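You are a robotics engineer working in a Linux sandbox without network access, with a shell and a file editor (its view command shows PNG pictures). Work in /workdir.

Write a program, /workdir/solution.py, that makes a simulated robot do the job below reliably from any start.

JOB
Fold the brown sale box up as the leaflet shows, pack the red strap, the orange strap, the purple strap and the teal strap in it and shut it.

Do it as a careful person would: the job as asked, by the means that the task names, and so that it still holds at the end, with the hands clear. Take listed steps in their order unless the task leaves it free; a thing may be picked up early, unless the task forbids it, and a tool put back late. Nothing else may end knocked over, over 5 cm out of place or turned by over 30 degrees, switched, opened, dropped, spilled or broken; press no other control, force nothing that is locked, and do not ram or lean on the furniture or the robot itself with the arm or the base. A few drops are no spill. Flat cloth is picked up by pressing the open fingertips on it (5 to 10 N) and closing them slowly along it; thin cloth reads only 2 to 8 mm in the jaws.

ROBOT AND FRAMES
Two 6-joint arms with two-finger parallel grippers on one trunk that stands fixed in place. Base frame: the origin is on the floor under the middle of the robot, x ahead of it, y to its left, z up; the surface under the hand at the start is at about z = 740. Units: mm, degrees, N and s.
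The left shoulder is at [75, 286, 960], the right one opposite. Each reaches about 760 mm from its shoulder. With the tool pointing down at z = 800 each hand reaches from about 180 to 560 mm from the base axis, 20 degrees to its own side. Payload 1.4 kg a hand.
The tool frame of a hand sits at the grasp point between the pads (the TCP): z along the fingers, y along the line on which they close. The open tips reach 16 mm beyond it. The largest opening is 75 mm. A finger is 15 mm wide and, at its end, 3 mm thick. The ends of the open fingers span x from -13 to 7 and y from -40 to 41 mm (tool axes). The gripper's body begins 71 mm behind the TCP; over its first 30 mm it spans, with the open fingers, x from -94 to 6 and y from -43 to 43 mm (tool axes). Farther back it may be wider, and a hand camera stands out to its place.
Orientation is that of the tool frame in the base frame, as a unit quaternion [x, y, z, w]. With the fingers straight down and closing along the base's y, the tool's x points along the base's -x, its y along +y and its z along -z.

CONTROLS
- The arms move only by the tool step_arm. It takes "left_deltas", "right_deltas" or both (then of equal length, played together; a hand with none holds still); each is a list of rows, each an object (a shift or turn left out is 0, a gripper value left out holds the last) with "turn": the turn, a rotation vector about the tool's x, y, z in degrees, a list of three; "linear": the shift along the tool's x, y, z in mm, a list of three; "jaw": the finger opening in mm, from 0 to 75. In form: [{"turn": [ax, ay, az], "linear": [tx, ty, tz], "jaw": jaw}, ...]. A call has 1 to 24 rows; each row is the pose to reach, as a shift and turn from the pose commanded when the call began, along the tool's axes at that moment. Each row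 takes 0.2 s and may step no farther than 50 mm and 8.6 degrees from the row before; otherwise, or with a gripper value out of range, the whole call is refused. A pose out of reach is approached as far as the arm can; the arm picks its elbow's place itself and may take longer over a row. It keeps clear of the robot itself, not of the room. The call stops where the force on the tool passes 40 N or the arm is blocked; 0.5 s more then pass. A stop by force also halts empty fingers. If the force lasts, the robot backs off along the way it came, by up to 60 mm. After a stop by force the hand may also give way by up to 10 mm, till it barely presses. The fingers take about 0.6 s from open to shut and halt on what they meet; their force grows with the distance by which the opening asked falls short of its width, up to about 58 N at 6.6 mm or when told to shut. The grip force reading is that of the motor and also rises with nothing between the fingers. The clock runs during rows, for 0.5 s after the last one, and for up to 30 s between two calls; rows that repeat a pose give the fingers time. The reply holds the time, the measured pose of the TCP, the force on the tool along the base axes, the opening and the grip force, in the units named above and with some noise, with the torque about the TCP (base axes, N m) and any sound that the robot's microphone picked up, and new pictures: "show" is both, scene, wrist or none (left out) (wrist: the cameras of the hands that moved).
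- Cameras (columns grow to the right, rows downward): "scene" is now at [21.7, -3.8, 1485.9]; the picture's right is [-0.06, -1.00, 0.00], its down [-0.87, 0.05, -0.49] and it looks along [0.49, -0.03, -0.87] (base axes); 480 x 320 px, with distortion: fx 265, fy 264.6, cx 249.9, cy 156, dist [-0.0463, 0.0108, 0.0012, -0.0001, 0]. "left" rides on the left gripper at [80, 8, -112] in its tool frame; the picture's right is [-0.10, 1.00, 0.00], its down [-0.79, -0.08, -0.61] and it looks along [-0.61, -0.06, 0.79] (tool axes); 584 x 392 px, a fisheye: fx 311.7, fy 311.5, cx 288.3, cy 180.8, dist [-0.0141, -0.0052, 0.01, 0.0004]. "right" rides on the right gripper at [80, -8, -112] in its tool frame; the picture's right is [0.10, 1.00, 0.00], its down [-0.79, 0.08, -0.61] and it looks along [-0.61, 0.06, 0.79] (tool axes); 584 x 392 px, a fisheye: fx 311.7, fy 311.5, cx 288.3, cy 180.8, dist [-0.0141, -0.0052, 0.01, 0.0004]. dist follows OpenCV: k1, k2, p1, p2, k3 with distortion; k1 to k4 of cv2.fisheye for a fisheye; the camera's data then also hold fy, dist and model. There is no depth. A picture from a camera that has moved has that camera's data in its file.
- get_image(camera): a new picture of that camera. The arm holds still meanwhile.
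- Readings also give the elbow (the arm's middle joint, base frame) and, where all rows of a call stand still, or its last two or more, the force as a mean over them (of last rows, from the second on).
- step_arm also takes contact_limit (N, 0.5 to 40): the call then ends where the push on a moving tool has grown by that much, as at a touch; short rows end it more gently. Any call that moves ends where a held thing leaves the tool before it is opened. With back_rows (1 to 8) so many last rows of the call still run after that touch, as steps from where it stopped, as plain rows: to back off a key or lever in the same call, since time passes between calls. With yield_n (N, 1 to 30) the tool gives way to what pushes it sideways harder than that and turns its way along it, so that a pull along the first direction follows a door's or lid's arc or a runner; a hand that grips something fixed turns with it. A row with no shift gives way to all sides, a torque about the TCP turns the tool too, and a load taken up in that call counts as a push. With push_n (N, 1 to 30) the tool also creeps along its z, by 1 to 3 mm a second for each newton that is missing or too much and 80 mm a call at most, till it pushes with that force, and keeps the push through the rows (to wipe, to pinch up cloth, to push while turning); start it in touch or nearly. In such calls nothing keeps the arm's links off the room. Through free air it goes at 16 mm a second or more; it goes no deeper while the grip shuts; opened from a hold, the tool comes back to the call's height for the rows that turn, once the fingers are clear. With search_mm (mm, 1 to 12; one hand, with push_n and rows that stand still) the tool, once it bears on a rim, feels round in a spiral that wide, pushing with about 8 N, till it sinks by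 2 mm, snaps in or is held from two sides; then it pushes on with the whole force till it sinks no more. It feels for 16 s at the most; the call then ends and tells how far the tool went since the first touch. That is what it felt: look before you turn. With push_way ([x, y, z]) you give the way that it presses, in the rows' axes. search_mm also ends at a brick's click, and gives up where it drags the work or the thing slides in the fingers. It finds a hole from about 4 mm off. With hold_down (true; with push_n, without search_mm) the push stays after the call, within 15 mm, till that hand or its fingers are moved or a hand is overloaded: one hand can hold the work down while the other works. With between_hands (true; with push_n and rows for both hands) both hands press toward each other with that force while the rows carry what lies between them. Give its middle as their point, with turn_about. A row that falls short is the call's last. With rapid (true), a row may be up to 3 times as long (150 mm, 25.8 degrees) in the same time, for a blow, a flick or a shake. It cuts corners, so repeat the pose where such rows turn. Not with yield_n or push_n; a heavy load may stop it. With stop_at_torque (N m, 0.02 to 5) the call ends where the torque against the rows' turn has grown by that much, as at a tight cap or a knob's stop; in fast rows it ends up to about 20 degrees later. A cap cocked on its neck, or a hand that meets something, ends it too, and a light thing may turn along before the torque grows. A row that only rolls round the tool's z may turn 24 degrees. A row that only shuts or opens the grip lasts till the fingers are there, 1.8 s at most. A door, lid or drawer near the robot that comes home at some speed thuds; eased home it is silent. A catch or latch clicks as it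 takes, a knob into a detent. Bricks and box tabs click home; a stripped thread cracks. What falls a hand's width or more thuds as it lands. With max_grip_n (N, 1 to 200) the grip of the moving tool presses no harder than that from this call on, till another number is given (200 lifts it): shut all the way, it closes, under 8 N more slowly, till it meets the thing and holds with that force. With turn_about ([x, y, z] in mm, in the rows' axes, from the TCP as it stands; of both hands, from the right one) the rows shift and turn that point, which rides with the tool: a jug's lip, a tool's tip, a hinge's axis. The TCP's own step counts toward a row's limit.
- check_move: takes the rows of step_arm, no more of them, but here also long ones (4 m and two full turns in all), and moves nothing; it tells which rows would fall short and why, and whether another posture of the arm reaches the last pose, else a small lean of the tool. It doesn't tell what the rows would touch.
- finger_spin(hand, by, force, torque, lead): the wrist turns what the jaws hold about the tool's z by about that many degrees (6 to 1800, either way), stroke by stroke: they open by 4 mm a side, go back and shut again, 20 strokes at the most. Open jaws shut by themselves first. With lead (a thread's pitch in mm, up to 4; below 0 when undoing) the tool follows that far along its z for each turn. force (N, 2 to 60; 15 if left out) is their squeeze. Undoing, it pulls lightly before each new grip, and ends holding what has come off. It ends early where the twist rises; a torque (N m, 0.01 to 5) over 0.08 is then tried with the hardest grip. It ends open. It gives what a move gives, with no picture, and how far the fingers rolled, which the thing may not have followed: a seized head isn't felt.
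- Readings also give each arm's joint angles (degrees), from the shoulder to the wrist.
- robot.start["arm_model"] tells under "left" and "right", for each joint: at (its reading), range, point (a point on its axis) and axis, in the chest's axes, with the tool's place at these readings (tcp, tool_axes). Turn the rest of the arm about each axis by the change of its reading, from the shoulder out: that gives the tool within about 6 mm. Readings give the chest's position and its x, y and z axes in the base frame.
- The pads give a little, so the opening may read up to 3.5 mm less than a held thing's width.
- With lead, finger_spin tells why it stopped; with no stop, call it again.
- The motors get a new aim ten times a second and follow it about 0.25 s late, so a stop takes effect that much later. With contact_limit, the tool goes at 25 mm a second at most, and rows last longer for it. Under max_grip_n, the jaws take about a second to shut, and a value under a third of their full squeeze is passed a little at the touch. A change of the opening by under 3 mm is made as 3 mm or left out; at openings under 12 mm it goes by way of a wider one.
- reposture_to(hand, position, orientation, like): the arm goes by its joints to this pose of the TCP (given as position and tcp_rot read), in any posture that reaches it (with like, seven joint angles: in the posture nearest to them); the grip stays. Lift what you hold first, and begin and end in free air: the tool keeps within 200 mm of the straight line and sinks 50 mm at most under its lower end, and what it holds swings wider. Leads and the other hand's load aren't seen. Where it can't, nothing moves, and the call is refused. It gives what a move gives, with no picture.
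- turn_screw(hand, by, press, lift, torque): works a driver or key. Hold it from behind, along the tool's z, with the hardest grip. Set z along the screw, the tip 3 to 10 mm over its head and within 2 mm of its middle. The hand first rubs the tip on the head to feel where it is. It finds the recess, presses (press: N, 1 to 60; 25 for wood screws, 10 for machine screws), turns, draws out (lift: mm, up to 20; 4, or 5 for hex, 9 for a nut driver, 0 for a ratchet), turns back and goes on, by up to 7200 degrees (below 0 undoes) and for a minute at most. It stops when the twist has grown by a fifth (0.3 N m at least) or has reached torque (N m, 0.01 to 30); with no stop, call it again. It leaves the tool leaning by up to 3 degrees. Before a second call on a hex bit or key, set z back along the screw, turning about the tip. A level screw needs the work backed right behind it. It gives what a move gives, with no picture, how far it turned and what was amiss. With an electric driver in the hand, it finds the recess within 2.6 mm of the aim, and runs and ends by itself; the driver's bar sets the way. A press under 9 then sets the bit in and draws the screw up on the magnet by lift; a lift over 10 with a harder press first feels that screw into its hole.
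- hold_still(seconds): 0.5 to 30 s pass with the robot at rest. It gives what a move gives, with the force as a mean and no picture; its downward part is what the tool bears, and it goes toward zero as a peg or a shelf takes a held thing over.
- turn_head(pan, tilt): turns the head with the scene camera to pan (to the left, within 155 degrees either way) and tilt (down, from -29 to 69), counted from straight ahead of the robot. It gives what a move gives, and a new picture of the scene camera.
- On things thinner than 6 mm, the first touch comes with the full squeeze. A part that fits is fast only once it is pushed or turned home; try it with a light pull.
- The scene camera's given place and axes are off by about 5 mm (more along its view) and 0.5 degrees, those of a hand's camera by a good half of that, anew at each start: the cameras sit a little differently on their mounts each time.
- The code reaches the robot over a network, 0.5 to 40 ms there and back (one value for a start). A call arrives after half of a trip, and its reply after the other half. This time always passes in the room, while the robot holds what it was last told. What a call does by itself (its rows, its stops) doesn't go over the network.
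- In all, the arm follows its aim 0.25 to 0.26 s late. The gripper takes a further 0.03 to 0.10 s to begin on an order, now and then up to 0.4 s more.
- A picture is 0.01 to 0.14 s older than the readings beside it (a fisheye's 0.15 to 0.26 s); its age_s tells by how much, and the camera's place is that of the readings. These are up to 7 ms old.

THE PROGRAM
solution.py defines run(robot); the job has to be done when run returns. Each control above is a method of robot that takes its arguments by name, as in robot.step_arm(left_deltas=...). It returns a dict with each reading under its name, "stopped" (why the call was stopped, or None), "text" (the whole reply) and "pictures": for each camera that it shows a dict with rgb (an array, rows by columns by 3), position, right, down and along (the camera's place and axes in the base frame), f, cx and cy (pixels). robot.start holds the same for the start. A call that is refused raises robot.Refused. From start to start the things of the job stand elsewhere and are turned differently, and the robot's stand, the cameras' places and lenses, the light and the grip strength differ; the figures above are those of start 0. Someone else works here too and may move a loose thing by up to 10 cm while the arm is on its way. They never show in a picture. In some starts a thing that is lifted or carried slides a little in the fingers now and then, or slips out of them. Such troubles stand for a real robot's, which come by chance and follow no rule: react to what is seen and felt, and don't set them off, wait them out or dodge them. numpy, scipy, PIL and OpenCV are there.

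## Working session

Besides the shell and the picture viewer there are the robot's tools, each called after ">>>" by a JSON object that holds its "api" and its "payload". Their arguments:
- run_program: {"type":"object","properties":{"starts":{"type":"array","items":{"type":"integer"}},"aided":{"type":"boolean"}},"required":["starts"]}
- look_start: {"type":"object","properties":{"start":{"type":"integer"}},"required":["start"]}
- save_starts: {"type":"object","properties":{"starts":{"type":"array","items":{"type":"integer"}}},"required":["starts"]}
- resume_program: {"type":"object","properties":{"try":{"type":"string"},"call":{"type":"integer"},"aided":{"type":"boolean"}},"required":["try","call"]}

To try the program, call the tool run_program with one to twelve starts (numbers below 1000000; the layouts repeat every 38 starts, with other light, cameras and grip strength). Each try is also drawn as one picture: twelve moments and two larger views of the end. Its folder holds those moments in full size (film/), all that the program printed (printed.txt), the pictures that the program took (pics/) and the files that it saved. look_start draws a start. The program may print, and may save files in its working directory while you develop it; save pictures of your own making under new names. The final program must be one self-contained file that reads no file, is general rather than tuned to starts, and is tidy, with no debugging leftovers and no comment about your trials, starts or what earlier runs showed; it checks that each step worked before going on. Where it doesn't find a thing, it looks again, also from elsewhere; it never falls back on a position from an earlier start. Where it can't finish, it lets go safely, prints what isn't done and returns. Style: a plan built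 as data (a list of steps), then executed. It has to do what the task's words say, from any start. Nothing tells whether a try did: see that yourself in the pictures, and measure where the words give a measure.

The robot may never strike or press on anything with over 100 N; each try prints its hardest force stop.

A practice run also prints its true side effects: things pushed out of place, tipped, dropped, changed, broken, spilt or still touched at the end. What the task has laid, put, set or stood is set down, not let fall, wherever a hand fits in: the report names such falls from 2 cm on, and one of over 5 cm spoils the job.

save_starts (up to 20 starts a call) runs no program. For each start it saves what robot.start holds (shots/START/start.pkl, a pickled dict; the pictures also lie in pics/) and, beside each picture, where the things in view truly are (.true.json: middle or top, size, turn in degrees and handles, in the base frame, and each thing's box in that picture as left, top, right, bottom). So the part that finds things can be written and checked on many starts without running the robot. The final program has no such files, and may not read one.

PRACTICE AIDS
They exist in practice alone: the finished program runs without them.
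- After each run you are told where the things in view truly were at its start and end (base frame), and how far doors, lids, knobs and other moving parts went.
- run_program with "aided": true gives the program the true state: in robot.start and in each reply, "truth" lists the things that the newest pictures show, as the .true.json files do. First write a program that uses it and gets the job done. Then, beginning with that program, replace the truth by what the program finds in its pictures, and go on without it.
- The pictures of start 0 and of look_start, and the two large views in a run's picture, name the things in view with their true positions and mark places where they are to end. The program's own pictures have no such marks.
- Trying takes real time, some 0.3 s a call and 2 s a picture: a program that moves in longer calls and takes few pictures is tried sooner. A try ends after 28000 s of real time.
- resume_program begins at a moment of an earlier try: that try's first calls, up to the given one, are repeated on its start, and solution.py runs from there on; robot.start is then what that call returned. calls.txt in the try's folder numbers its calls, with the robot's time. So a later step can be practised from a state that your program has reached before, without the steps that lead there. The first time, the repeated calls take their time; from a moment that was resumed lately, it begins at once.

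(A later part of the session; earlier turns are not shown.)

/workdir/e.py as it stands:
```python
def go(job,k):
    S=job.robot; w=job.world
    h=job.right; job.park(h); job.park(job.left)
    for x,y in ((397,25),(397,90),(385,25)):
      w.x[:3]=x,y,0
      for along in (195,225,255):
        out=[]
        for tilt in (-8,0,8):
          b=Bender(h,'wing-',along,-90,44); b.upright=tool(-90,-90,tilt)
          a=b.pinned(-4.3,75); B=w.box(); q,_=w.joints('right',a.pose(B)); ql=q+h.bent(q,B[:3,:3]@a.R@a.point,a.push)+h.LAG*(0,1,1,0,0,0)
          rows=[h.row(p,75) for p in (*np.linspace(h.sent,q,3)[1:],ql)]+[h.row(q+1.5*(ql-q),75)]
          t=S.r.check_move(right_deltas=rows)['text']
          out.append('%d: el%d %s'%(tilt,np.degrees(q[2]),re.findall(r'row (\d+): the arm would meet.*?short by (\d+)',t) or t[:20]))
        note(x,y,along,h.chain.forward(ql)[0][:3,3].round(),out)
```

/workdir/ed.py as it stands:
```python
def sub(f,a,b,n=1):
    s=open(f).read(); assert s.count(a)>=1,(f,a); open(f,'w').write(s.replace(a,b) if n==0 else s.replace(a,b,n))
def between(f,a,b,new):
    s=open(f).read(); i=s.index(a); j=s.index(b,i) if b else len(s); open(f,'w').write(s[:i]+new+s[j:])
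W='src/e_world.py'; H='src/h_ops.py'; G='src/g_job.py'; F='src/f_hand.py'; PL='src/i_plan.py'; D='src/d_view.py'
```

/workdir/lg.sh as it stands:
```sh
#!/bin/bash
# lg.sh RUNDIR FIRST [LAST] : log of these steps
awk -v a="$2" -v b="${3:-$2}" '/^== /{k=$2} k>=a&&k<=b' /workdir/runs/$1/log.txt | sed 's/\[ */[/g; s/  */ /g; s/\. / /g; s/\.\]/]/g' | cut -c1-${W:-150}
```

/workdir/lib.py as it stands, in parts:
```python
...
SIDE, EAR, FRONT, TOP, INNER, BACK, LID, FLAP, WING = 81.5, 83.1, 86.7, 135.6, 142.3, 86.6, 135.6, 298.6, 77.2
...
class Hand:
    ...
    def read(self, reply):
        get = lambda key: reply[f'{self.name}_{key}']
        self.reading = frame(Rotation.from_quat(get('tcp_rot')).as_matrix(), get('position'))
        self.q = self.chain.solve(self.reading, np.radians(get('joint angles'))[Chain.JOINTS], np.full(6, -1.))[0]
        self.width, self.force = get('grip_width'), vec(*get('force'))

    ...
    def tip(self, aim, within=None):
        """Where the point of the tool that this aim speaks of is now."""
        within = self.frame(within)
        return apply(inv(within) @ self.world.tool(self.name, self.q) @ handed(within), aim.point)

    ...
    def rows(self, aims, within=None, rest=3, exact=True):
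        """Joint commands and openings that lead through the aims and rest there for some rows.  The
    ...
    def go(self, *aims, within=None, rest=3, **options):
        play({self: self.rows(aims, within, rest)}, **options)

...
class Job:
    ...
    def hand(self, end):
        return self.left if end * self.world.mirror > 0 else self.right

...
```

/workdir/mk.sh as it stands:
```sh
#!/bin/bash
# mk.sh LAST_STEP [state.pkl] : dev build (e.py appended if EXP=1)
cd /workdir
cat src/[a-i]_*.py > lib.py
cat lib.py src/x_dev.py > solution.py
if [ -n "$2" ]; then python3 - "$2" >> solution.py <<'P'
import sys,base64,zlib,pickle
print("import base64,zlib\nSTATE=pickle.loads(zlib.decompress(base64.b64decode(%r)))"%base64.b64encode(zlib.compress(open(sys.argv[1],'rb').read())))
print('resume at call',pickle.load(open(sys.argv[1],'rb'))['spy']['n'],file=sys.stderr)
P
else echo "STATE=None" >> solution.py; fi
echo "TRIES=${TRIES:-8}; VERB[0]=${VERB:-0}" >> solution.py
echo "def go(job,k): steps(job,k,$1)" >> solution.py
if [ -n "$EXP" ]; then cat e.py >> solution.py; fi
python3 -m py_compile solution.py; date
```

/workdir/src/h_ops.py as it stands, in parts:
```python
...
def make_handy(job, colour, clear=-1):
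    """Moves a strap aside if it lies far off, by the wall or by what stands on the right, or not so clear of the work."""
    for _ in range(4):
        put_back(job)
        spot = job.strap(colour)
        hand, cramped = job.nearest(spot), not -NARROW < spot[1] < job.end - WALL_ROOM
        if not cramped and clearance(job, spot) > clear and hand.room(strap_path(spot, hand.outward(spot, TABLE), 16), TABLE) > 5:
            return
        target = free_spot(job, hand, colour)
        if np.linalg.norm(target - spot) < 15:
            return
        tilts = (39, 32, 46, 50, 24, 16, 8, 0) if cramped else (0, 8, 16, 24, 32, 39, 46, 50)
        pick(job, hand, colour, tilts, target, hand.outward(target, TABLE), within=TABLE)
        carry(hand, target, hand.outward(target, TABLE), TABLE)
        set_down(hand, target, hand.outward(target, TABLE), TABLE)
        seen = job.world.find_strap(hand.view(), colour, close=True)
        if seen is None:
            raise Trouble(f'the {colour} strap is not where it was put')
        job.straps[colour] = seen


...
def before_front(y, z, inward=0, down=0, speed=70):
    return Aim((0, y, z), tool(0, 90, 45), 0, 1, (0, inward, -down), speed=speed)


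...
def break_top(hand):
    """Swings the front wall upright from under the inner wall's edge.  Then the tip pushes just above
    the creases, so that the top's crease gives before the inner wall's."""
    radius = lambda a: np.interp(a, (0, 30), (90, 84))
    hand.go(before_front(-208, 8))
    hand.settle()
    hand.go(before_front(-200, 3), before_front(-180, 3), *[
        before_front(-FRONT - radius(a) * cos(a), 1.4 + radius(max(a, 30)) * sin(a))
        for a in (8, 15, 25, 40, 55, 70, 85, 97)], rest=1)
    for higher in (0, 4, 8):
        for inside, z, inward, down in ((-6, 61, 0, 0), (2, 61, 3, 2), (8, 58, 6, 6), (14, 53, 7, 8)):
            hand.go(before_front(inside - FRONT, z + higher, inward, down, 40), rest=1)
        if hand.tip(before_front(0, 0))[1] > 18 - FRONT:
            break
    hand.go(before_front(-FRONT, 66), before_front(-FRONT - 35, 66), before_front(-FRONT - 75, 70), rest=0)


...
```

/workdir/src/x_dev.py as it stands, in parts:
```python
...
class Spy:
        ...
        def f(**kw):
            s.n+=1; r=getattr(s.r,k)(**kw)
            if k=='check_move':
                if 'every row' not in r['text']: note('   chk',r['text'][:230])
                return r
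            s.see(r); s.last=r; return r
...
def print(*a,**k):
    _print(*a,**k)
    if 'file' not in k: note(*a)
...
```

```bash
cd /workdir && W=230 ./lg.sh 126_start37 5 5;  W=230 ./lg.sh 126_start37 10 12 | head -90
```

```text
== 5 crease the top of the front wall | call 183 t309 
 !! left hand OOR: row 5 (row 5: the arm would meet the other arm; short by 5.0 mm and 0.0 degrees)
Trouble in "crease the top of the front wall": left hand out of reach, approached as far as the arm can: row 5 (row 5: the arm would meet the other arm; short by 5.0 mm and 0.0 degrees)
 !! left hand OOR: row 1 (row 1: the arm would meet the other arm; short by 3.0 mm and 0.0 degrees)
Trouble in "crease the top of the front wall": left hand out of reach, approached as far as the arm can: row 1 (row 1: the arm would meet the other arm; short by 3.0 mm and 0.0 degrees)
 v30 s 1.00/1.00 box [391.2 -125.4 -0.9] err [1.2 -1.4 0.1] FE+ -11(-11) FE- -11(-12) BE- -13(-12) 
 v31 r 0.91 box [389.9 -126.6 -0.6] err [-0.1 -2.6 0.4] 
 v32 r 0.85 box [389.7 -126.2 -0.6] err [-0.3 -2.2 0.4] 
 205 r d[-6.4 -3.9 -4.7] F[1 5 29] w74 g0 
 trim 0.0 elbow 118
 206 r d[-5 -1.5 -3 ] F[0 -2 24] w72 g9 I 2 T 2
 207 r d[2.1 2.3 -2 ] F[-2 -4 27] w55 g0 I 0 T 0
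 v33 r 1.00/0.91 box [389.9 -127.7 -0.7] err [-0.1 -3.7 0.3] T 1(1) 
 v34 r 0.88 box [389.5 -125.6 -0.7] err [-0.5 -1.6 0.3] 
 217 r d[-5.7 -4.6 -5.2] F[1 6 29] w74 g0 
 trim 0.0 elbow 118
 218 r d[-3.6 -2 -3.1] F[-1 -2 24] w72 g7 I 3 T 2
 219 r d[2.5 -0.5 -1.6] F[0 -4 26] w61 g7 I 41 T 13
 221 r d[1.9 -1.6 -1.5] F[-1 1 -1] w74 g0 I 16 T 2
 v35 r 1.00/0.89 box [390 -127 -0.7] err [-0 -3 0.3] T 15(2) | off: I 0(16)
== 10 set the near side upright | call 274 t486 
 277 r d[-1.2 0.7 0.2] F[3 1 -2] w0 g5 FE- 79 S- 85
 v46 r 0.90/0.90 box [392.8 -134.8 -3.2] err [-0.2 -2.8 -0.2] FE- 80(79) | off: T 15(1) I 0(15)
 282 r d[-3.6 -0.1 -1.1] F[-2 -1 1] w0 g5 S- 91
 283 r d[-0.6 1 0.5] F[0 -0 -1] w0 g5 S- 87
 v47 r 0.98/0.84 box [392.2 -133.8 -3.4] err [-0.8 -1.8 -0.4] S- 89(87) | off: T 15(1) I 0(15)
== 11 set the far side upright | call 284 t506 
 286 r d[6.3 -0.2 -0.8] F[5 1 -1] w0 g4 S+ 92 tilt1
 287 r d[-0 -1.5 -2.8] F[-0 0 -1] w0 g6 S+ 87
 v48 r 0.97/0.97 box [395 -135.3 -3.4] err [2 -3.3 -0.4] S+ 84(87) | off: T 15(1) I 0(15)
== 12 roll the front wall over the ears and lock it | call 288 t512 
 v49 l 0.92 box [392.5 -136.3 -3.5] err [-0.5 -3.3 -0.5] | off: T 15(1) I 0(15)
 293 l d[-3 5.6 -4.4] F[-2 2 22] w75 g0 
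 v50 r 0.87 box [391.3 -134.7 -3.2] err [-1.7 -1.7 -0.2] | off: T 15(1) I 0(15)
 299 r d[0.6 -4.7 -1.2] F[3 -3 0] w0 g14 I 27 T 10 F 81 FE- 88 FE+ 89 S- 84
 300 r d[-2.5 -2.3 0.1] F[-2 -0 3] w0 g13 I 20 T 6
 301 r d[-2.4 -0.6 -3.6] F[1 -5 3] w0 g14 I 18 F 91 FE- 92 FE+ 93
 302 r d[-2.1 -5 -1.9] F[1 -10 8] w0 g13 FE- 104 FE+ 115
 303 r d[-2.3 -0.4 0.9] F[1 -6 10] w0 g13 T 8 F 103 FE- 147 FE+ 150 S- 72 S+ 72
 304 r d[1.5 -1.1 1.4] F[1 -1 -1] w0 g13 T 4 F 83 FE- 96 FE+ 87
 305 r d[-3.3 1.6 -1.9] F[3 -3 -1] w0 g13 F 92 FE+ 95
 306 r d[-3.5 2.7 -2.1] F[2 -4 6] w0 g13 T 8 F 98 FE- 118 FE+ 118 S+ 70
 307 r d[-3.5 3.3 0.4] F[-0 -4 8] w0 g13 F 104 FE- 147 FE+ 147 S- 69
 308 r d[0.3 0.3 0.6] F[-0 0 -2] w0 g13 T 5 F 83 FE- 96 FE+ 87
 309 r d[-2.4 2.4 -1.4] F[1 -2 1] w0 g13 F 91 FE+ 93
 310 r d[-3.3 4.2 -3 ] F[1 -2 6] w0 g13 I 21 T 9 F 97 FE- 112 FE+ 111
 311 r d[-3.3 5.7 -0.6] F[-0 -4 7] w0 g13 I 23 T 11 F 103 FE- 141 FE+ 140 S+ 69
 312 r d[-0.4 -0.5 -1.1] F[-3 2 -0] w0 g13 I 18 T 4 F 55 FE- 96 FE+ 87
 313 r d[-3.1 2.7 0.4] F[-2 -0 0] w57 g0 I 19 T 6 F 94 FE- 103 FE+ 102
 314 r d[-2.1 -3.4 -4.7] F[2 -4 1] w53 g0 I 27 T 12 F 98 FE- 119 FE+ 118
 315 r d[-1.9 -3.3 -1.8] F[3 -3 2] w49 g0 I 30 F 103 FE- 139 FE+ 138
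 316 r d[-1.9 -3.5 2.2] F[1 -3 5] w45 g1 I 36 T 17 F 105 FE- 148 FE+ 146
 317 r d[-1.5 -1.2 5.2] F[-1 -1 5] w41 g1 T 32 BE- 97 S- 67 S+ 66
 318 r d[-1.8 1.9 9.8] F[-3 -1 11] w36 g2 T 40 F 108 FE- 154 FE+ 154
 319 r d[-2.4 5.3 3.7] F[-2 0 6] w33 g1 I 34 T 85 FE- 171 FE+ 171 BE- 96 S- 64 S+ 64
 320 r d[-2.6 7.6 9.8] F[-2 -1 10] w27 g11 I 25 T 106 F 105 S- 66
 321 r d[-1.5 6.7 13.1] F[2 0 6] w18 g41 I 15 T 134 F 88 FE- 166 FE+ 166 S+ 66
 324 r d[-2.6 3.2 17.3] F[-0 -2 23] w18 g8 I 17
 326 r d[-2 3.1 13.2] F[-3 -4 6] w18 g19 S- 67
 328 r d[-2.5 3 17.4] F[-1 -1 24] w18 g8 
 329 r d[-1.6 5.3 13.5] F[-1 -2 5] w15 g54 I -15 T 162
 330 r d[-2.2 2 13.4] F[-4 -4 6] w16 g20 I -12 T 160
 331 r d[-2 2.1 13.7] F[0 -3 6] w16 g10 I -5 T 153 F 87
 332 r d[-2.5 1.6 17.9] F[-2 -4 25] w16 g11 
 333 r d[-0.5 2.1 17.1] F[-0 -0 4] w30 g0 I 4 T 138 F 78 FE- 162 FE+ 162
 334 r d[0.1 1.8 1 ] F[-0 -0 -2] w75 g0 I 2 T 92 F 61 FE- 102 FE+ 103 S- 70 S+ 69
 v51 r 0.36 FAIL box [391.3 -134.7 -3.2] err [-2.7 -1.7 0.8] F ?(61) | off: I 90(2) S+ 90(69) FE+ 90(103) S- 90(70) FE- 90(102)
 v52 r 0.22 FAIL box [391.3 -134.7 -3.2] err [-2.7 -1.7 0.8] F ?(61) | off: I 90(2) S+ 90(69) FE+ 90(103) S- 90(70) FE- 90(102)
Trouble in "roll the front wall over the ears and lock it": the box is not where it was
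 v53 s 0.87/0.73 box [395.7 -135.2 -3.6] err [1.7 -1.2 0.4] F 109(61) | off: I 90(2) S+ 85(69) FE+ 90(103) S- 90(70) FE- 90(102)
 v54 l 0.83 box [395.5 -134.1 -3.5] err [1.5 -0.1 0.5] | off: F 108(61) I 90(2) S+ 78(69) FE+ 90(103) S- 78(70) FE- 90(102)
 347 l d[-4.1 7.7 -7.1] F[-3 1 23] w75 g0 
 v55 r 0.61 box [398.7 -135 -2.1] err [4.7 -1 1.9] | off: F 108(61) I 90(2) S+ 78(69) FE+ 90(102) S- 78(70) FE- 90(102)
 v56 r 0.26 FAIL box [398.7 -135 -2.1] err [4.7 -1 1.9] F ?(61) | off: I 90(2) S+ 90(69) FE+ 90(102) S- 90(70) FE- 90(102)
 v57 r 0.28 FAIL box [398.7 -135 -2.1] err [4.7 -1 1.9] F ?(61) | off: I 90(2) S+ 90(69) FE+ 90(102) S- 90(70) FE- 90(102)
Trouble in "roll the front wall over the ears and lock it": the box is not where it was
 v58 s 0.88/0.74 box [397.1 -135.5 -3.5] err [3.1 -1.5 0.5] F 109(61) | off: I 90(2) S+ 85(70) FE+ 90(102) S- 90(70) FE- 90(102)
 v59 l 0.81 box [396.9 -133.4 -3.4] err [2.9 0.6 0.6] | off: F 111(61) I 90(2) S+ 81(70) FE+ 90(102) S- 81(70) FE- 90(102)
 363 l d[-5.6 8 -8.8] F[-1 -1 20] w75 g0 BE- 93
 v60 r 0.67 box [400 -135.4 -1.6] err [6 -1.4 2.4] | off: F 111(61) I 90(2) S+ 81(70) FE+ 90(102) S- 81(70) FE- 90(102) BE- 99(93)
 v61 r 0.29 FAIL box [400 -135.4 -1.6] err [6 -1.4 2.4] F ?(61) | off: I 90(2) S+ 90(70) FE+ 90(102) S- 90(70) FE- 90(102) BE- 99(93)
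 v62 r 0.24 FAIL box [400 -135.4 -1.6] err [6 -1.4 2.4] F ?(61) | off: I 90(2) S+ 90(70) FE+ 90(102) S- 90(70) FE- 90(102) BE- 99(93)
Trouble in "roll the front wall over the ears and lock it": the box is not where it was
 v63 s 0.86/0.72 box [398.2 -135.1 -3.4] err [4.2 -1.1 0.6] F 109(61) | off: I 90(2) S+ 85(70) FE+ 90(102) S- 90(70) FE- 90(102) BE- 99(93)
 v64 l 0.84 box [397.9 -133.5 -3.2] err [3.9 0.5 0.8] | off: F 109(61) I 90(2) S+ 81(70) FE+ 90(102) S- 83(70) FE- 90(102) BE- 99(93)
 381 l d[-5.1 9.7 -9.2] F[-1 0 20] w75 g0 BE- 90
 v65 r 0.68 box [400.3 -134.9 -1.6] err [6.3 -0.9 2.4] | off: F 109(61) I 90(2) S+ 81(70) FE+ 90(102) S- 83(70) FE- 90(101) BE- 99(90)
 v66 r 0.29 FAIL box [400.3 -134.9 -1.6] err [6.3 -0.9 2.4] F ?(61) | off: I 90(2) S+ 90(70) FE+ 90(102) S- 90(70) FE- 90(101) BE- 99(90)
 v67 r 0.31 FAIL box [400.3 -134.9 -1.6] err [6.3 -0.9 2.4] F ?(61) | off: I 90(2) S+ 90(70) FE+ 90(102) S- 90(70) FE- 90(101) BE- 99(90)
Trouble in "roll the front wall over the ears and lock it": the box is not where it was
 v68 s 0.86/0.72 box [399.2 -135.4 -3.3] err [4.2 -0.4 0.7] F 109(61) | off: I 90(2) S+ 85(70) FE+ 90(102) S- 90(70) FE- 90(101) BE- 99(90)
 v69 l 0.78 box [399 -133.4 -3.1] err [4 1.6 0.9] | off: F 109(61) I 90(2) S+ 82(70) FE+ 90(102) S- 84(70) FE- 90(101) BE- 99(90)
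 399 l d[-5.1 9.7 -10.2] F[-1 2 21] w75 g0 
 v70 r 0.68 box [401 -135.2 -1.5] err [6 -0.2 2.5] | off: F 109(61) I 90(2) S+ 82(70) FE+ 90(102) S- 84(71) FE- 90(101) BE- 99(89)
 v71 r 0.31 FAIL box [401 -135.2 -1.5] err [6 -0.2 2.5] F ?(61) | off: I 90(2) S+ 90(70) FE+ 90(102) S- 90(71) FE- 90(101) BE- 99(89)
 v72 r 0.26 FAIL box [401 -135.2 -1.5] err [6 -0.2 2.5] F ?(61) | off: I 90(2) S+ 90(70) FE+ 90(102) S- 90(71) FE- 90(101) BE- 99(89)
Trouble in "roll the front wall over the ears and lock it": the box is not where it was
 v73 s 0.87/0.74 box [399.8 -135.6 -3.3] err [4.8 -0.6 0.7] F 109(61) | off: I 90(2) S+ 85(70) FE+ 90(102) S- 90(71) FE- 90(101) BE- 99(89)
 v74 l 0.80 box [399.5 -133 -3.3] err [4.5 2 0.7] | off: F 109(61) I 90(2) S+ 82(70) FE+ 90(102) S- 85(71) FE- 90(101) BE- 99(89)
 415 l d[-4.9 8.8 -9.5] F[-5 3 21] w75 g0 FE- 101
 v75 r 0.69 box [401.4 -135.3 -1.5] err [6.4 -0.3 2.5] | off: F 109(61) I 90(2) S+ 82(70) FE+ 90(102) S- 85(71) FE- 90(101) BE- 99(88)
 v76 r 0.28 FAIL box [401.4 -135.3 -1.5] err [6.4 -0.3 2.5] F ?(61) | off: I 90(2) S+ 90(70) FE+ 90(102) S- 90(71) FE- 90(101) BE- 99(88)
 v77 r 0.22 FAIL box [401.4 -135.3 -1.5] err [6.4 -0.3 2.5] F ?(61) | off: I 90(2) S+ 90(70) FE+ 90(102) S- 90(71) FE- 90(101) BE- 99(88)
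Trouble in "roll the front wall over the ears and lock it": the box is not where it was
 v78 s 0.86/0.73 box [400.5 -135.5 -3.4] err [5.5 -0.5 0.6] F 109(61) | off: I 90(2) S+ 85(70) FE+ 90(102) S- 90(71) FE- 90(101) BE- 99(88)
 v79 r 0.68 box [401.8 -137.1 -3 ] err [6.8 -2.1 1 ] | off: F 109(61) I 90(2) S+ 84(70) FE+ 90(102) S- 90(71) FE- 90(101) BE- 99(88)
 v80 l 0.65 box [400.2 -135.6 -3.1] err [5.2 -0.6 0.9] | off: F 110(61) I 90(2) S+ 82(70) FE+ 89(102) S- 89(71) FE- 90(101) BE- 99(88)
 v81 r 0.58 box [382.3 -124 -3.2] err [-7.7 -1 -2.2] | off: F 109(60) I 90(2) S+ 82(70) FE+ 89(102) S- 84(71) FE- 90(100) BE- 99(88)
 v82 l 0.78 box [390 -122.6 -1 ] err [-0 0.4 0 ] | off: F 110(60) I 90(2) S+ 81(70) FE+ 89(102) FE- 89(100) BE- 99(88)
 v83 l 0.90 box [393.6 -123.4 -0.6] err [3.6 -0.4 0.4] | off: F 110(60) I 90(2) S+ 81(70) FE+ 89(102) FE- 90(100) BE- 99(88)
```

View /workdir/runs/126_start37/film.png

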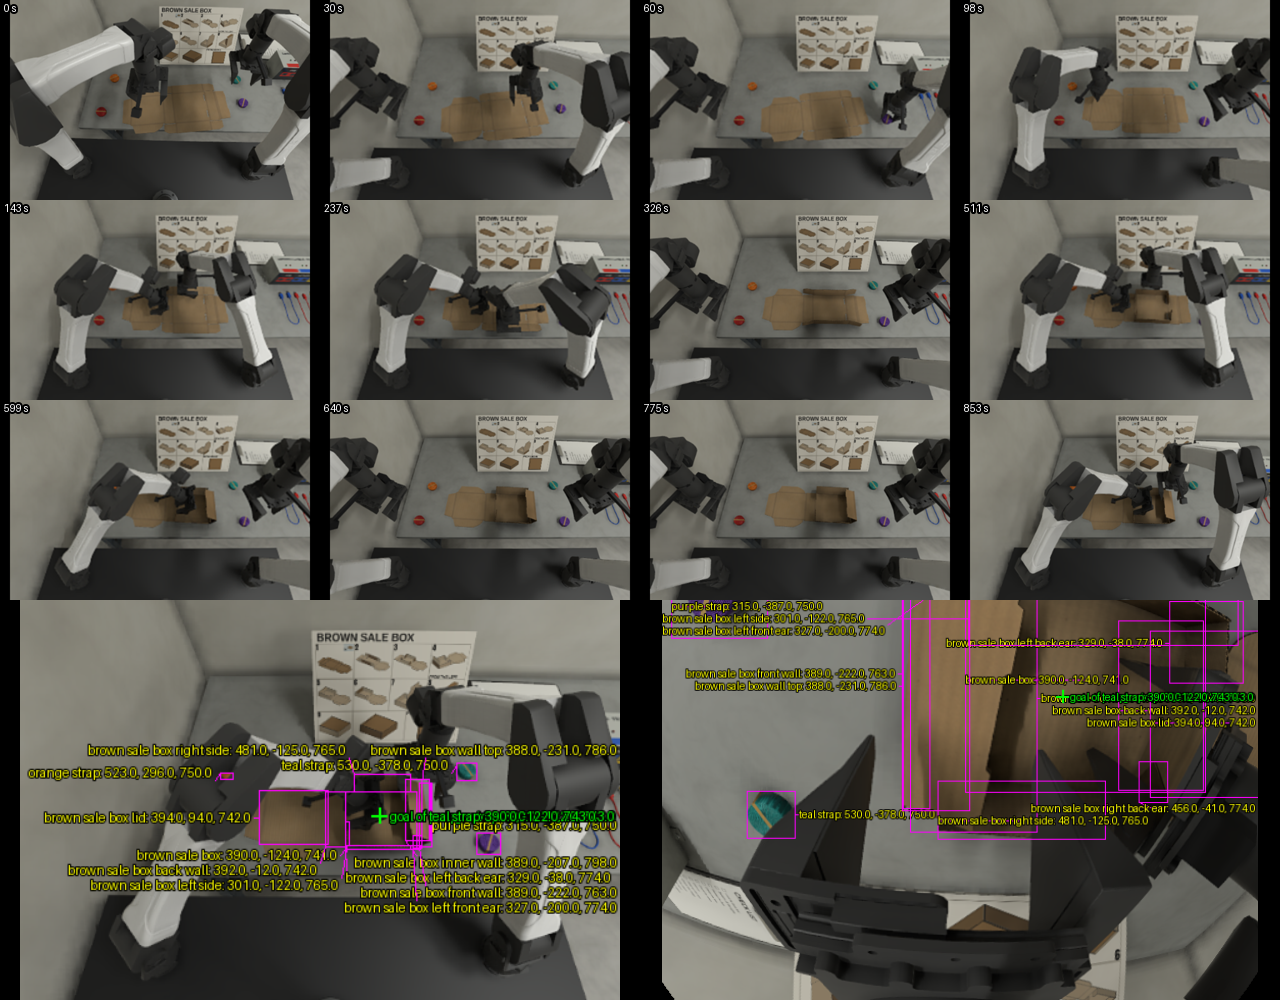

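```bash
cd /workdir && for d in runs/12[4-6]_start*; do echo "## $d"; W=150 ./lg.sh $(basename $d) 12 12 | grep -v "^==" | sed -n 3,10p | sed 's/ w[0-9]* g[0-9]*//; s/ box \[.*\] err/ err/' | awk 'NR==1{print;next}{printf "%s | ", substr($0, index($0,"F["))}END{print ""}' | cut -c1-420; done
```

```text
## runs/124_start0
 v42 r 0.83 err [-3 3.4 0.7] | off: T 19(1) I 0(19)
F[3 -2 -0] I 32 T 9 F 83 FE+ 89 | F[1 -1 5] I 27 T 6 F 86 | F[2 -4 6] FE- 90 T 9 F 91 | F[-0 -9 12] FE- 104 I 30 T 15 FE+ 104 | F[0 -2 8] I 36 T 58 | F[-1 2 0] FE- 88 I 21 T 27 F 49 FE+ 87 | F[3 -2 -2] T 30 F 88 FE+ 89 | 
## runs/124_start16
 v47 r 0.90 err [-2.4 0.6 0.6] | off: T 22(3) I 0(20) FE+ 92(87)
F[3 -3 -1] F 78 T 12 I 33 | F[-1 -2 3] I 30 | F[1 -3 5] F 90 FE+ 90 | F[1 -6 9] FE- 91 T 19 I 38 | F[3 -0 8] FE- 96 T 58 FE+ 95 | F[-4 2 1] FE- 89 F 48 T 27 I 21 FE+ 87 | F[2 -4 -1] F 85 T 30 FE+ 89 | 
## runs/124_start19

## runs/124_start2
 v46 r 0.88 err [-2.4 1.6 0.5] | off: T 21(1) I 0(22)
F[3 -3 -1] I 36 T 8 F 79 | F[-0 -1 5] I 40 | F[1 -2 7] F 88 FE+ 89 | F[-0 -4 8] I 50 T 18 F 91 | F[0 -2 6] T 49 FE+ 91 | F[-2 2 1] I 25 T 21 F 47 FE+ 88 | F[2 -2 -2] T 24 F 87 FE+ 89 | 
## runs/124_start4
 v44 r 0.90 err [-1.3 1.2 -0.3] | off: T 19(1) I 0(20)
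F[3 -4 1] T 9 I 32 F 80 FE+ 89 | F[2 -3 6] F 90 FE+ 90 | F[1 -6 9] T 19 I 42 | F[2 -4 7] T 56 FE- 92 | F[-2 3 -0] T 26 I 21 F 48 FE- 89 FE+ 87 | F[3 -2 -1] T 28 F 86 FE+ 89 | F[3 -4 1] T 38 I 27 F 90 | 
## runs/124_start6
 v48 r 0.90 err [-2 -0.2 -0.1] | off: T 20(1) I 0(20)
F[4 -3 -0] F 80 T 9 I 34 | F[-2 -1 5] I 32 FE+ 89 | F[-2 -4 6] F 91 T 11 FE+ 90 | F[-1 -7 10] T 18 I 40 FE- 94 FE+ 94 | F[0 -3 7] T 58 FE- 98 FE+ 97 | F[-4 3 1] F 48 T 26 I 22 FE- 89 FE+ 87 | F[5 -4 -2] F 87 T 29 FE+ 89 | 
## runs/124_start7
 v48 r 0.86 err [-2.5 0.2 -0.1] | off: T 20(2) I 0(19)
F[4 -3 0] F 80 T 10 I 32 FE+ 88 | F[-1 -1 5] I 30 | F[1 -4 6] F 90 FE+ 90 | F[0 -7 10] FE- 93 T 17 I 35 FE+ 93 | F[2 -4 7] FE- 99 T 64 I 37 FE+ 99 | F[-4 2 1] FE- 89 F 48 T 29 I 21 FE+ 87 | F[3 -2 -1] F 84 T 33 FE+ 89 | 
## runs/124_start9
 v53 r 0.92 err [-1.5 0.6 0.1] | off: T 17(4) I 0(15)
F[5 -3 -0] I 27 T 12 F 81 FE+ 89 | F[-3 0 4] I 22 T 10 F 84 | F[2 -4 5] FE- 90 T 12 F 90 | F[-1 -7 10] FE- 95 I 29 T 21 FE+ 95 | F[1 -7 9] FE- 100 T 53 FE+ 100 | F[-1 -1 -2] FE- 89 I 19 T 28 F 79 FE+ 88 | F[5 -3 1] F 89 | 
## runs/125_start19
 v46 r 0.91 err [-1.2 1.8 -0.3] | off: T 21(3) I 0(20)
F[3 -3 -1] I 33 T 11 F 79 | F[2 -3 5] F 90 FE+ 90 | F[-1 -4 9] FE- 92 I 41 T 19 FE+ 92 | F[-0 -2 8] FE- 94 I 43 T 50 FE+ 94 | F[-2 1 1] FE- 89 I 22 T 22 F 48 FE+ 88 | F[-1 -1 -0] T 25 F 87 | F[3 -4 0] I 29 T 35 F 90 FE+ 91 | 
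## runs/125_start22
 v42 r 0.91 err [-1.1 0 -0.3] | off: T 21(2) I 0(21) BE- 82(93)
F[3 -2 -1] F 79 T 8 I 34 | F[-2 -0 4] F 78 I 36 | F[-1 -2 5] F 89 FE+ 90 | F[2 -5 9] T 17 I 48 FE+ 91 | F[0 -3 7] FE- 93 F 91 T 50 FE+ 94 | F[-4 3 1] FE- 89 F 47 T 22 I 24 FE+ 87 | F[3 -2 -1] F 86 T 25 FE+ 89 | 
## runs/125_start25
 v46 r 0.89 err [-3 0.3 -0.2] | off: T 18(2) I 0(18)
F[3 -2 0] I 31 T 10 F 80 FE+ 88 | F[-1 -1 4] I 26 T 8 | F[0 -4 5] T 10 F 91 FE+ 90 | F[1 -9 10] I 28 T 17 FE- 104 FE+ 103 | F[-0 -8 11] T 52 FE- 111 FE+ 111 | F[2 0 -3] I 21 T 27 FE- 89 F 77 FE+ 88 | F[3 -1 1] T 28 F 86 | 
## runs/125_start26
 v51 r 0.89 err [-1.7 0.2 -0.2] | off: T 21(3) I 0(20)
F[4 -3 -1] S+ 84 F 79 T 11 I 34 FE+ 88 | F[-0 -2 3] T 10 I 30 | F[1 -4 5] FE- 90 F 91 FE+ 91 | F[-1 -7 10] FE- 108 T 17 I 35 FE+ 99 | F[0 -0 8] T 52 I 39 | F[-3 2 -0] FE- 89 F 48 T 24 I 22 FE+ 94 | F[2 -1 -1] F 87 T 26 | 
## runs/125_start27
 v60 r 0.93 err [-0.7 0.3 -0.4] | off: T 19(2) I 0(20)
F[3 -3 -2] F 80 T 9 I 34 | F[1 -3 6] F 90 FE+ 90 | F[1 -5 8] T 20 I 42 | F[-0 -3 7] FE- 92 T 57 | F[-2 2 1] FE- 89 F 48 T 26 I 21 FE+ 88 | F[2 -2 -1] F 86 T 29 | F[2 -3 -1] F 90 T 39 I 27 FE+ 90 | 
## runs/125_start28
 v46 r 0.85 err [-2.1 -0.4 0.3] | off: T 20(-0) I 0(21)
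F[3 -2 0] F 79 T 7 I 35 | F[-0 -1 5] I 32 | F[1 -3 5] F 90 I 30 FE+ 90 | F[2 -7 10] FE- 95 T 13 I 36 FE+ 95 | F[-1 -8 11] FE- 106 T 44 I 39 FE+ 106 | F[0 -0 -2] FE- 89 F 78 T 22 I 25 FE+ 88 | F[4 -2 1] F 86 | 
## runs/125_start29
 v46 r 0.84 err [-3.3 1.3 -0.2] | off: T 22(1) I 0(22) FE+ 96(87) FE- 95(89)
F[-0.5, -0.4, 0.0] | F[-0.1, 0.3, 0.2] | F[-0.2, 0.7, 1.4] | Trouble in "roll the front wall over the ears and lock it": stopped in row 1 (right hand): the arm was blocked (forearm on something outside); the com |  v47 s 0.99/0.99 err [0.5 1.9 0.1] F 3(0) T ?(1) I ?(22) | off: FE+ 95(87) FE- 95(88) |  v48 l 0.95/0.95 err [-0.5 -0.1 -0.1] T ?(1) I ?(22) | off: FE+ 95(87) FE- 94(88) | F[-1 1 21]  | 
## runs/125_start30
 v41 r 0.88 err [-2.7 0.4 -0.4] | off: T 21(2) I 0(20)
F[5 -4 -0] T 11 F 76 I 35 | F[-5 -0 5] T 13 F 73 I 40 | F[1 -2 5] FE- 89 F 86 I 36 FE+ 89 | F[2 -3 8] T 17 F 91 I 44 | F[1 -2 7] T 46 I 47 FE+ 92 | F[-5 4 0] FE- 88 T 20 F 46 I 23 FE+ 87 | F[2 -5 -2] FE- 89 T 23 F 86 FE+ 89 | 
## runs/126_start29
 v45 r 0.84 err [-4.2 1.9 0.7] | off: T 19(1) I 0(20)
F[3 -2 0] T 8 I 33 F 81 | F[1 -3 5] I 31 F 90 FE+ 90 | F[-2 -5 9] T 18 I 43 FE- 94 FE+ 93 | F[1 -3 7] T 61 FE- 96 FE+ 95 | F[-3 3 1] T 29 I 22 F 48 FE- 92 FE+ 88 | F[3 -1 -1] T 32 F 83 | F[1 -2 2] T 39 I 26 F 90 FE+ 90 | 
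## runs/126_start31
 v43 r 0.92 err [-2.9 0.5 -0.3] | off: T 22(2) I 0(21)
F[4 -3 -0] F 79 T 10 I 34 | F[-4 -1 3] T 8 I 29 | F[2 -4 4] F 90 T 11 FE+ 90 | F[2 -8 9] FE- 97 T 17 I 37 FE+ 98 | F[2 -3 7] FE- 105 T 54 I 41 FE+ 104 | F[-3 3 1] FE- 90 F 48 T 26 I 23 FE+ 88 | F[4 -2 -2] F 86 T 29 | 
## runs/126_start32
 v44 r 0.90 err [-2.1 0.1 0.3] | off: T 20(2) I 0(20) BE- 83(94)
F[4 -2 -0] I 34 T 10 F 78 | F[-2 -1 4] I 30 T 8 F 81 | F[-3 -3 6] F 90 FE+ 90 | F[0 -6 11] FE- 94 I 36 T 16 FE+ 94 | F[0 -2 6] FE- 97 I 42 T 60 FE+ 97 | F[-3 2 1] FE- 89 I 22 T 28 F 48 FE+ 88 | F[4 -2 -1] T 31 F 84 | 
## runs/126_start33

## runs/126_start34
 v44 r 0.89 err [-3.3 0.3 -0.1] | off: T 19(-0) I 0(20)
F[3 -2 -2] F 78 T 8 I 34 FE+ 88 | F[-2 -2 4] F 81 T 6 I 31 | F[-2 -3 5] F 90 FE+ 90 | F[0 -8 9] FE- 93 T 13 I 38 FE+ 93 | F[0 -5 10] FE- 103 T 44 I 41 FE+ 100 | F[-0 0 -2] FE- 90 F 78 T 23 I 24 FE+ 88 | F[4 -3 2] F 86 T 25 | 
## runs/126_start35
 v46 r 0.89 err [-0.4 0 -0.8] | off: T 23(2) I 0(24)
F[3 -3 0] F 76 T 9 I 40 FE+ 88 | F[-3 -0 6] F 72 T 12 I 47 | F[2 -2 7] F 86 I 44 | F[1 -3 7] F 90 T 19 FE- 90 I 56 FE+ 90 | F[2 -2 7] T 45 | F[-1 2 0] F 46 T 20 FE- 89 I 28 FE+ 86 | F[0 -2 -0] F 85 T 22 FE+ 89 | 
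## runs/126_start36
 v47 r 0.90 err [-1.3 -0.4 -0.5] | off: T 19(1) I 0(20)
F[4 -2 -0] F 79 T 9 I 35 FE+ 88 | F[-2 -0 5] F 81 T 8 I 31 | F[0 -3 5] FE- 90 F 90 FE+ 90 | F[-0 -7 9] FE- 92 T 20 I 41 FE+ 92 | F[0 -2 7] FE- 95 T 56 FE+ 95 | F[-3 2 0] FE- 88 F 48 T 26 I 22 FE+ 86 | F[3 -3 0] F 85 T 28 FE+ 89 | 
## runs/126_start37
 v50 r 0.87 err [-1.7 -1.7 -0.2] | off: T 15(1) I 0(15)
F[3 -3 0] I 27 T 10 F 81 FE- 88 FE+ 89 S- 84 | F[-2 -0 3] I 20 T 6 | F[1 -5 3] I 18 F 91 FE- 92 FE+ 93 | F[1 -10 8] FE- 104 FE+ 115 | F[1 -6 10] T 8 F 103 FE- 147 FE+ 150 S- 72 S+ 72 | F[1 -1 -1] T 4 F 83 FE- 96 FE+ 87 | F[3 -3 -1] F 92 FE+ 95 | 
```

```bash
cd /workdir && cat > bt.py <<'E'
import glob,re,sys
for d in sorted(sum((glob.glob('runs/%s_start*'%p) for p in sys.argv[1:]),[])):
    try: L=open(d+'/log.txt').read().split('== 12')[1].split('\n== ')[0].split('\n')
    except Exception: continue
    st=dict(T=0,I=0,F=0,FE=88); rows=[]; I0=None
    for l in L:
        m=re.search(r'I 0\((\d+)\)',l)
        if m and not rows: I0=m[1]
        m=re.match(r'\s+(\d+) [rl] d\[(.*?)\] F\[(.*?)\] w0 g\d+ (.*)',l)
        if m:
            for k,v in re.findall(r'(\w+)[+-]? (-?\d+)',m[4]): st[k]=int(v)
            dd=[float(x) for x in m[2].split()]; f=[float(x) for x in m[3].split()]
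            rows.append((int(m[1]),'y%+.0f z%+.1f f%3.0f,%2.0f F%3d T%2d I%2d E%3d'%(dd[1],dd[2],f[1],f[2],st['F'],st['T'],st['I'],st['FE'])))
    if rows:
        n=rows[0][0]; print(d[5:].replace('start',''),'I0',I0,' | '.join(dict(rows).get(n+k,' '*34) for k in (1,2,3,4)))
E
python3 bt.py 120 121 124 125 126
```

```text
120_10 I0 20 y+2 z+7.4 f -1, 4 F 76 T 9 I33 E 88 | y+6 z+6.2 f -2, 4 F 88 T 9 I32 E 89 | y+5 z+5.4 f -5,10 F 91 T15 I36 E 98 | y+5 z+3.8 f -7,10 F 91 T44 I41 E110
120_12 I0 22                                    |                                    |                                    |                                   
120_24 I0 18                                    | y+8 z+5.9 f -2, 3 F 88 T14 I29 E 89 | y+6 z+5.7 f -5,10 F 91 T18 I34 E 89 | y+6 z+4.0 f -6,10 F 91 T46 I39 E 93
120_5 I0 22 y+0 z+6.3 f -1, 4 F 79 T 7 I32 E 88 | y+5 z+4.8 f -4, 6 F 91 T 9 I32 E 90 | y+1 z+6.8 f -7,10 F 91 T14 I38 E 97 | y+12 z+3.5 f -1, 7 F 91 T52 I45 E 98
120_8 I0 22 y+4 z+10.2 f -0, 5 F 80 T10 I39 E 88 | y+10 z+9.3 f -2, 5 F 89 T10 I39 E 90 | y+9 z+7.1 f -4, 9 F 89 T19 I49 E 90 | y+11 z+2.1 f -2, 6 F 89 T47 I50 E 92
121_10 I0 18 y+1 z+2.9 f -1, 4 F 82 T 4 I22 E 89 | y-0 z-2.6 f -4, 2 F 91 T 4 I20 E 91 | y-5 z-0.7 f -9,10 F 91 T 4 I20 E 99 | y-9 z+3.7 f-14,13 F 91 T 8 I20 E113
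121_13 I0 22 y+1 z+8.6 f -2, 5 F 76 T10 I39 E 88 | y+10 z+8.4 f -1, 5 F 90 T10 I35 E 90 | y+10 z+4.9 f -4, 8 F 90 T25 I49 E 90 | y+13 z+2.0 f -2, 7 F 90 T50 I47 E 90
121_14 I0 18 y+3 z+6.0 f -0, 5 F 81 T13 I29 E 88 | y+6 z+5.1 f -3, 4 F 90 T13 I29 E 90 | y+4 z+5.7 f -5,10 F 90 T20 I34 E100 | y+4 z+3.7 f -6,11 F 90 T51 I37 E114
121_15 I0 18 y+4 z+9.2 f -0, 6 F 79 T14 I31 E 88 | y+9 z+8.5 f -1, 4 F 89 T14 I31 E 90 | y+9 z+6.2 f -4, 9 F 91 T23 I40 E 90 | y+8 z+1.3 f -4, 8 F 91 T55 I40 E 92
121_18 I0 18 y+2 z+2.9 f -0, 3 F 82 T 8 I24 E 88 | y+4 z+1.5 f -3, 4 F 91 T10 I24 E 91 | y+1 z+3.0 f -7,10 F 91 T14 I27 E 98 | y-3 z+6.7 f-10,13 F 91 T24 I29 E102
121_3 I0 21                                    | y+8 z+6.4 f -1, 6 F 90 T 7 I35 E 90 | y+6 z+5.8 f -5, 8 F 90 T16 I44 E 90 | y+9 z+2.9 f -2, 7 F 90 T49 I44 E 92
124_0 I0 19 y+3 z+7.0 f -1, 5 F 86 T 6 I27 E 89 | y+1 z+4.2 f -4, 6 F 91 T 9 I27 E 90 | y-2 z+6.0 f -9,12 F 91 T15 I30 E104 | y+9 z+4.5 f -2, 8 F 91 T58 I36 E104
124_16 I0 20 y-1 z+6.9 f -2, 3 F 78 T12 I30 E 88 | y+7 z+5.3 f -3, 5 F 90 T12 I30 E 90 | y+4 z+5.9 f -6, 9 F 90 T19 I38 E 91 | y+11 z+1.6 f -0, 8 F 90 T58 I38 E 95
124_2 I0 22 y+4 z+10.7 f -1, 5 F 79 T 8 I40 E 88 | y+10 z+9.8 f -2, 7 F 88 T 8 I40 E 89 | y+10 z+7.2 f -4, 8 F 91 T18 I50 E 89 | y+12 z+1.0 f -2, 6 F 91 T49 I50 E 91
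124_4 I0 20                                    | y+7 z+6.8 f -3, 6 F 90 T 9 I32 E 90 | y+5 z+6.2 f -6, 9 F 90 T19 I42 E 90 | y+10 z+1.3 f -4, 7 F 90 T56 I42 E 92
124_6 I0 20 y+2 z+7.3 f -1, 5 F 80 T 9 I32 E 89 | y+7 z+5.7 f -4, 6 F 91 T11 I32 E 90 | y+5 z+6.2 f -7,10 F 91 T18 I40 E 94 | y+11 z+2.0 f -3, 7 F 91 T58 I40 E 97
124_7 I0 19 y+2 z+7.3 f -1, 5 F 80 T10 I30 E 88 | y+6 z+5.6 f -4, 6 F 90 T10 I30 E 90 | y+2 z+6.6 f -7,10 F 90 T17 I35 E 93 | y+10 z+1.2 f -4, 7 F 90 T64 I37 E 99
124_9 I0 15 y+3 z+5.8 f  0, 4 F 84 T10 I22 E 89 | y+4 z+5.3 f -4, 5 F 90 T12 I22 E 90 | y+2 z+5.9 f -7,10 F 90 T21 I29 E 95 | y+2 z+5.4 f -7, 9 F 90 T53 I29 E100
125_19 I0 20                                    | y+7 z+6.2 f -3, 5 F 90 T11 I33 E 90 | y+5 z+5.6 f -4, 9 F 90 T19 I41 E 92 | y+10 z+2.7 f -2, 8 F 90 T50 I43 E 94
125_22 I0 21 y+3 z+9.1 f -0, 4 F 78 T 8 I36 E 88 | y+8 z+8.2 f -2, 5 F 89 T 8 I36 E 90 | y+9 z+6.2 f -5, 9 F 89 T17 I48 E 91 | y+12 z+1.3 f -3, 7 F 91 T50 I48 E 94
125_25 I0 18 y+1 z+5.5 f -1, 4 F 80 T 8 I26 E 88 | y+3 z+2.8 f -4, 5 F 91 T10 I26 E 90 | y+0 z+4.6 f -9,10 F 91 T17 I28 E103 | y+0 z+5.3 f -8,11 F 91 T52 I28 E111
125_26 I0 20 y+1 z+5.9 f -2, 3 F 79 T10 I30 E 88 | y+5 z+4.2 f -4, 5 F 91 T10 I30 E 91 | y+3 z+5.0 f -7,10 F 91 T17 I35 E 99 | y+12 z+3.0 f -0, 8 F 91 T52 I39 E 99
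125_27 I0 20                                    | y+7 z+7.9 f -3, 6 F 90 T 9 I34 E 90 | y+6 z+6.9 f -5, 8 F 90 T20 I42 E 90 | y+10 z+1.3 f -3, 7 F 90 T57 I42 E 92
125_28 I0 21 y-1 z+6.2 f -1, 5 F 79 T 7 I32 E 88 | y+4 z+4.1 f -3, 5 F 90 T 7 I30 E 90 | y+1 z+5.4 f -7,10 F 90 T13 I36 E 95 | y+0 z+5.8 f -8,11 F 90 T44 I39 E106
125_30 I0 20 y+1 z+9.2 f -0, 5 F 73 T13 I40 E 88 | y+9 z+9.6 f -2, 5 F 86 T13 I36 E 89 | y+10 z+7.3 f -3, 8 F 91 T17 I44 E 89 | y+11 z+2.9 f -2, 7 F 91 T46 I47 E 92
126_29 I0 20                                    | y+6 z+8.7 f -3, 5 F 90 T 8 I31 E 90 | y+4 z+8.0 f -5, 9 F 90 T18 I43 E 93 | y+12 z+1.2 f -3, 7 F 90 T61 I43 E 95
126_31 I0 21 y-2 z+4.3 f -1, 3 F 79 T 8 I29 E 88 | y+5 z+3.6 f -4, 4 F 90 T11 I29 E 90 | y+2 z+4.9 f -8, 9 F 90 T17 I37 E 98 | y+11 z+2.6 f -3, 7 F 90 T54 I41 E104
126_32 I0 20 y+2 z+5.5 f -1, 4 F 81 T 8 I30 E 88 | y+5 z+4.3 f -3, 6 F 90 T 8 I30 E 90 | y+2 z+5.5 f -6,11 F 90 T16 I36 E 94 | y+12 z-1.1 f -2, 6 F 90 T60 I42 E 97
126_34 I0 20 y+1 z+6.3 f -2, 4 F 81 T 6 I31 E 88 | y+5 z+5.2 f -3, 5 F 90 T 6 I31 E 90 | y+3 z+6.0 f -8, 9 F 90 T13 I38 E 93 | y+3 z+4.8 f -5,10 F 90 T44 I41 E100
126_35 I0 24 y+1 z+9.8 f -0, 6 F 72 T12 I47 E 88 | y+10 z+10.0 f -2, 7 F 86 T12 I44 E 88 | y+13 z+5.6 f -3, 7 F 90 T19 I56 E 90 | y+14 z+0.4 f -2, 7 F 90 T45 I56 E 90
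126_36 I0 20 y+3 z+6.8 f -0, 5 F 81 T 8 I31 E 88 | y+7 z+5.4 f -3, 5 F 90 T 8 I31 E 90 | y+6 z+4.7 f -7, 9 F 90 T20 I41 E 92 | y+14 z+0.7 f -2, 7 F 90 T56 I41 E 95
126_37 I0 15 y-2 z+0.1 f -0, 3 F 81 T 6 I20 E 89 | y-1 z-3.6 f -5, 3 F 91 T 6 I18 E 93 | y-5 z-1.9 f-10, 8 F 91 T 6 I18 E115 | y-0 z+0.9 f -6,10 F103 T 8 I18 E150
```

```bash
cd /workdir && cp -r src src_bak15 && python3 - <<'E'
from ed import *
between(H,"    for higher in (0, 4, 8):","    hand.go(before_front(-FRONT, 66)","""    for first in (0, 4, 8):
        higher = first
        for inside, z, inward, down in ((-6, 61, 0, 0), (-2, 61, 1.5, 1), (2, 61, 3, 2), (8, 58, 6, 6), (14, 53, 7, 8)):
            aim = before_front(inside - FRONT, z + higher, inward, down, 40)
            hand.go(aim, rest=1)
            higher += max(0, z + 5.5 - hand.tip(aim)[2])
        if hand.tip(aim)[1] > 18 - FRONT:
            break
""")
sub(H,"""        tilts = (39, 32, 46, 50, 24, 16, 8, 0) if cramped else (0, 8, 16, 24, 32, 39, 46, 50)
""","""        tilts = (39, 32, 46, 50, 24, 16, 8, 0) if cramped else (0, 8, 16, 24, 32, 39, 46, 50, -10, -20, -28)
""")
E
grep -n "before_front(-FRONT, 66)" -B10 -A2 src/h_ops.py; ./mk.sh 12 runs/126_start37/s12.pkl
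```

```text
471-        before_front(-FRONT - radius(a) * cos(a), 1.4 + radius(max(a, 30)) * sin(a))
472-        for a in (8, 15, 25, 40, 55, 70, 85, 97)], rest=1)
473-    for first in (0, 4, 8):
474-        higher = first
475-        for inside, z, inward, down in ((-6, 61, 0, 0), (-2, 61, 1.5, 1), (2, 61, 3, 2), (8, 58, 6, 6), (14, 53, 7, 8)):
476-            aim = before_front(inside - FRONT, z + higher, inward, down, 40)
477-            hand.go(aim, rest=1)
478-            higher += max(0, z + 5.5 - hand.tip(aim)[2])
479-        if hand.tip(aim)[1] > 18 - FRONT:
480-            break
481:    hand.go(before_front(-FRONT, 66), before_front(-FRONT - 35, 66), before_front(-FRONT - 75, 70), rest=0)
482-
483-
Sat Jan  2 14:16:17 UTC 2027resume at call 288
```

```bash
cd /workdir && python3 - <<'E'
from ed import *
between(H,"    for first in (0, 4, 8):","    hand.go(before_front(-FRONT, 66)","""    for least in (5, 9, 13):
        higher = least - 5
        for inside, z, inward, down in ((-6, 61, 0, 0), (-2, 61, 1.5, 1), (2, 61, 3, 2), (8, 58, 6, 6), (14, 53, 7, 8)):
            aim = before_front(inside - FRONT, z + higher, inward, down, 40)
            hand.go(aim, rest=1)
            higher += max(0, z + least - hand.tip(aim)[2])
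        if hand.tip(aim)[1] > 18 - FRONT:
            break
""")
sub(H,"""the creases, so that the top's crease gives before the inner wall's.\"\"\"""","""the creases, and is kept from sinking to them, so that the top's crease gives before the inner wall's.\"\"\"""")
E
./mk.sh 12 runs/126_start37/s12.pkl
```

```text
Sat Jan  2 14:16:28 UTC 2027resume at call 288
```

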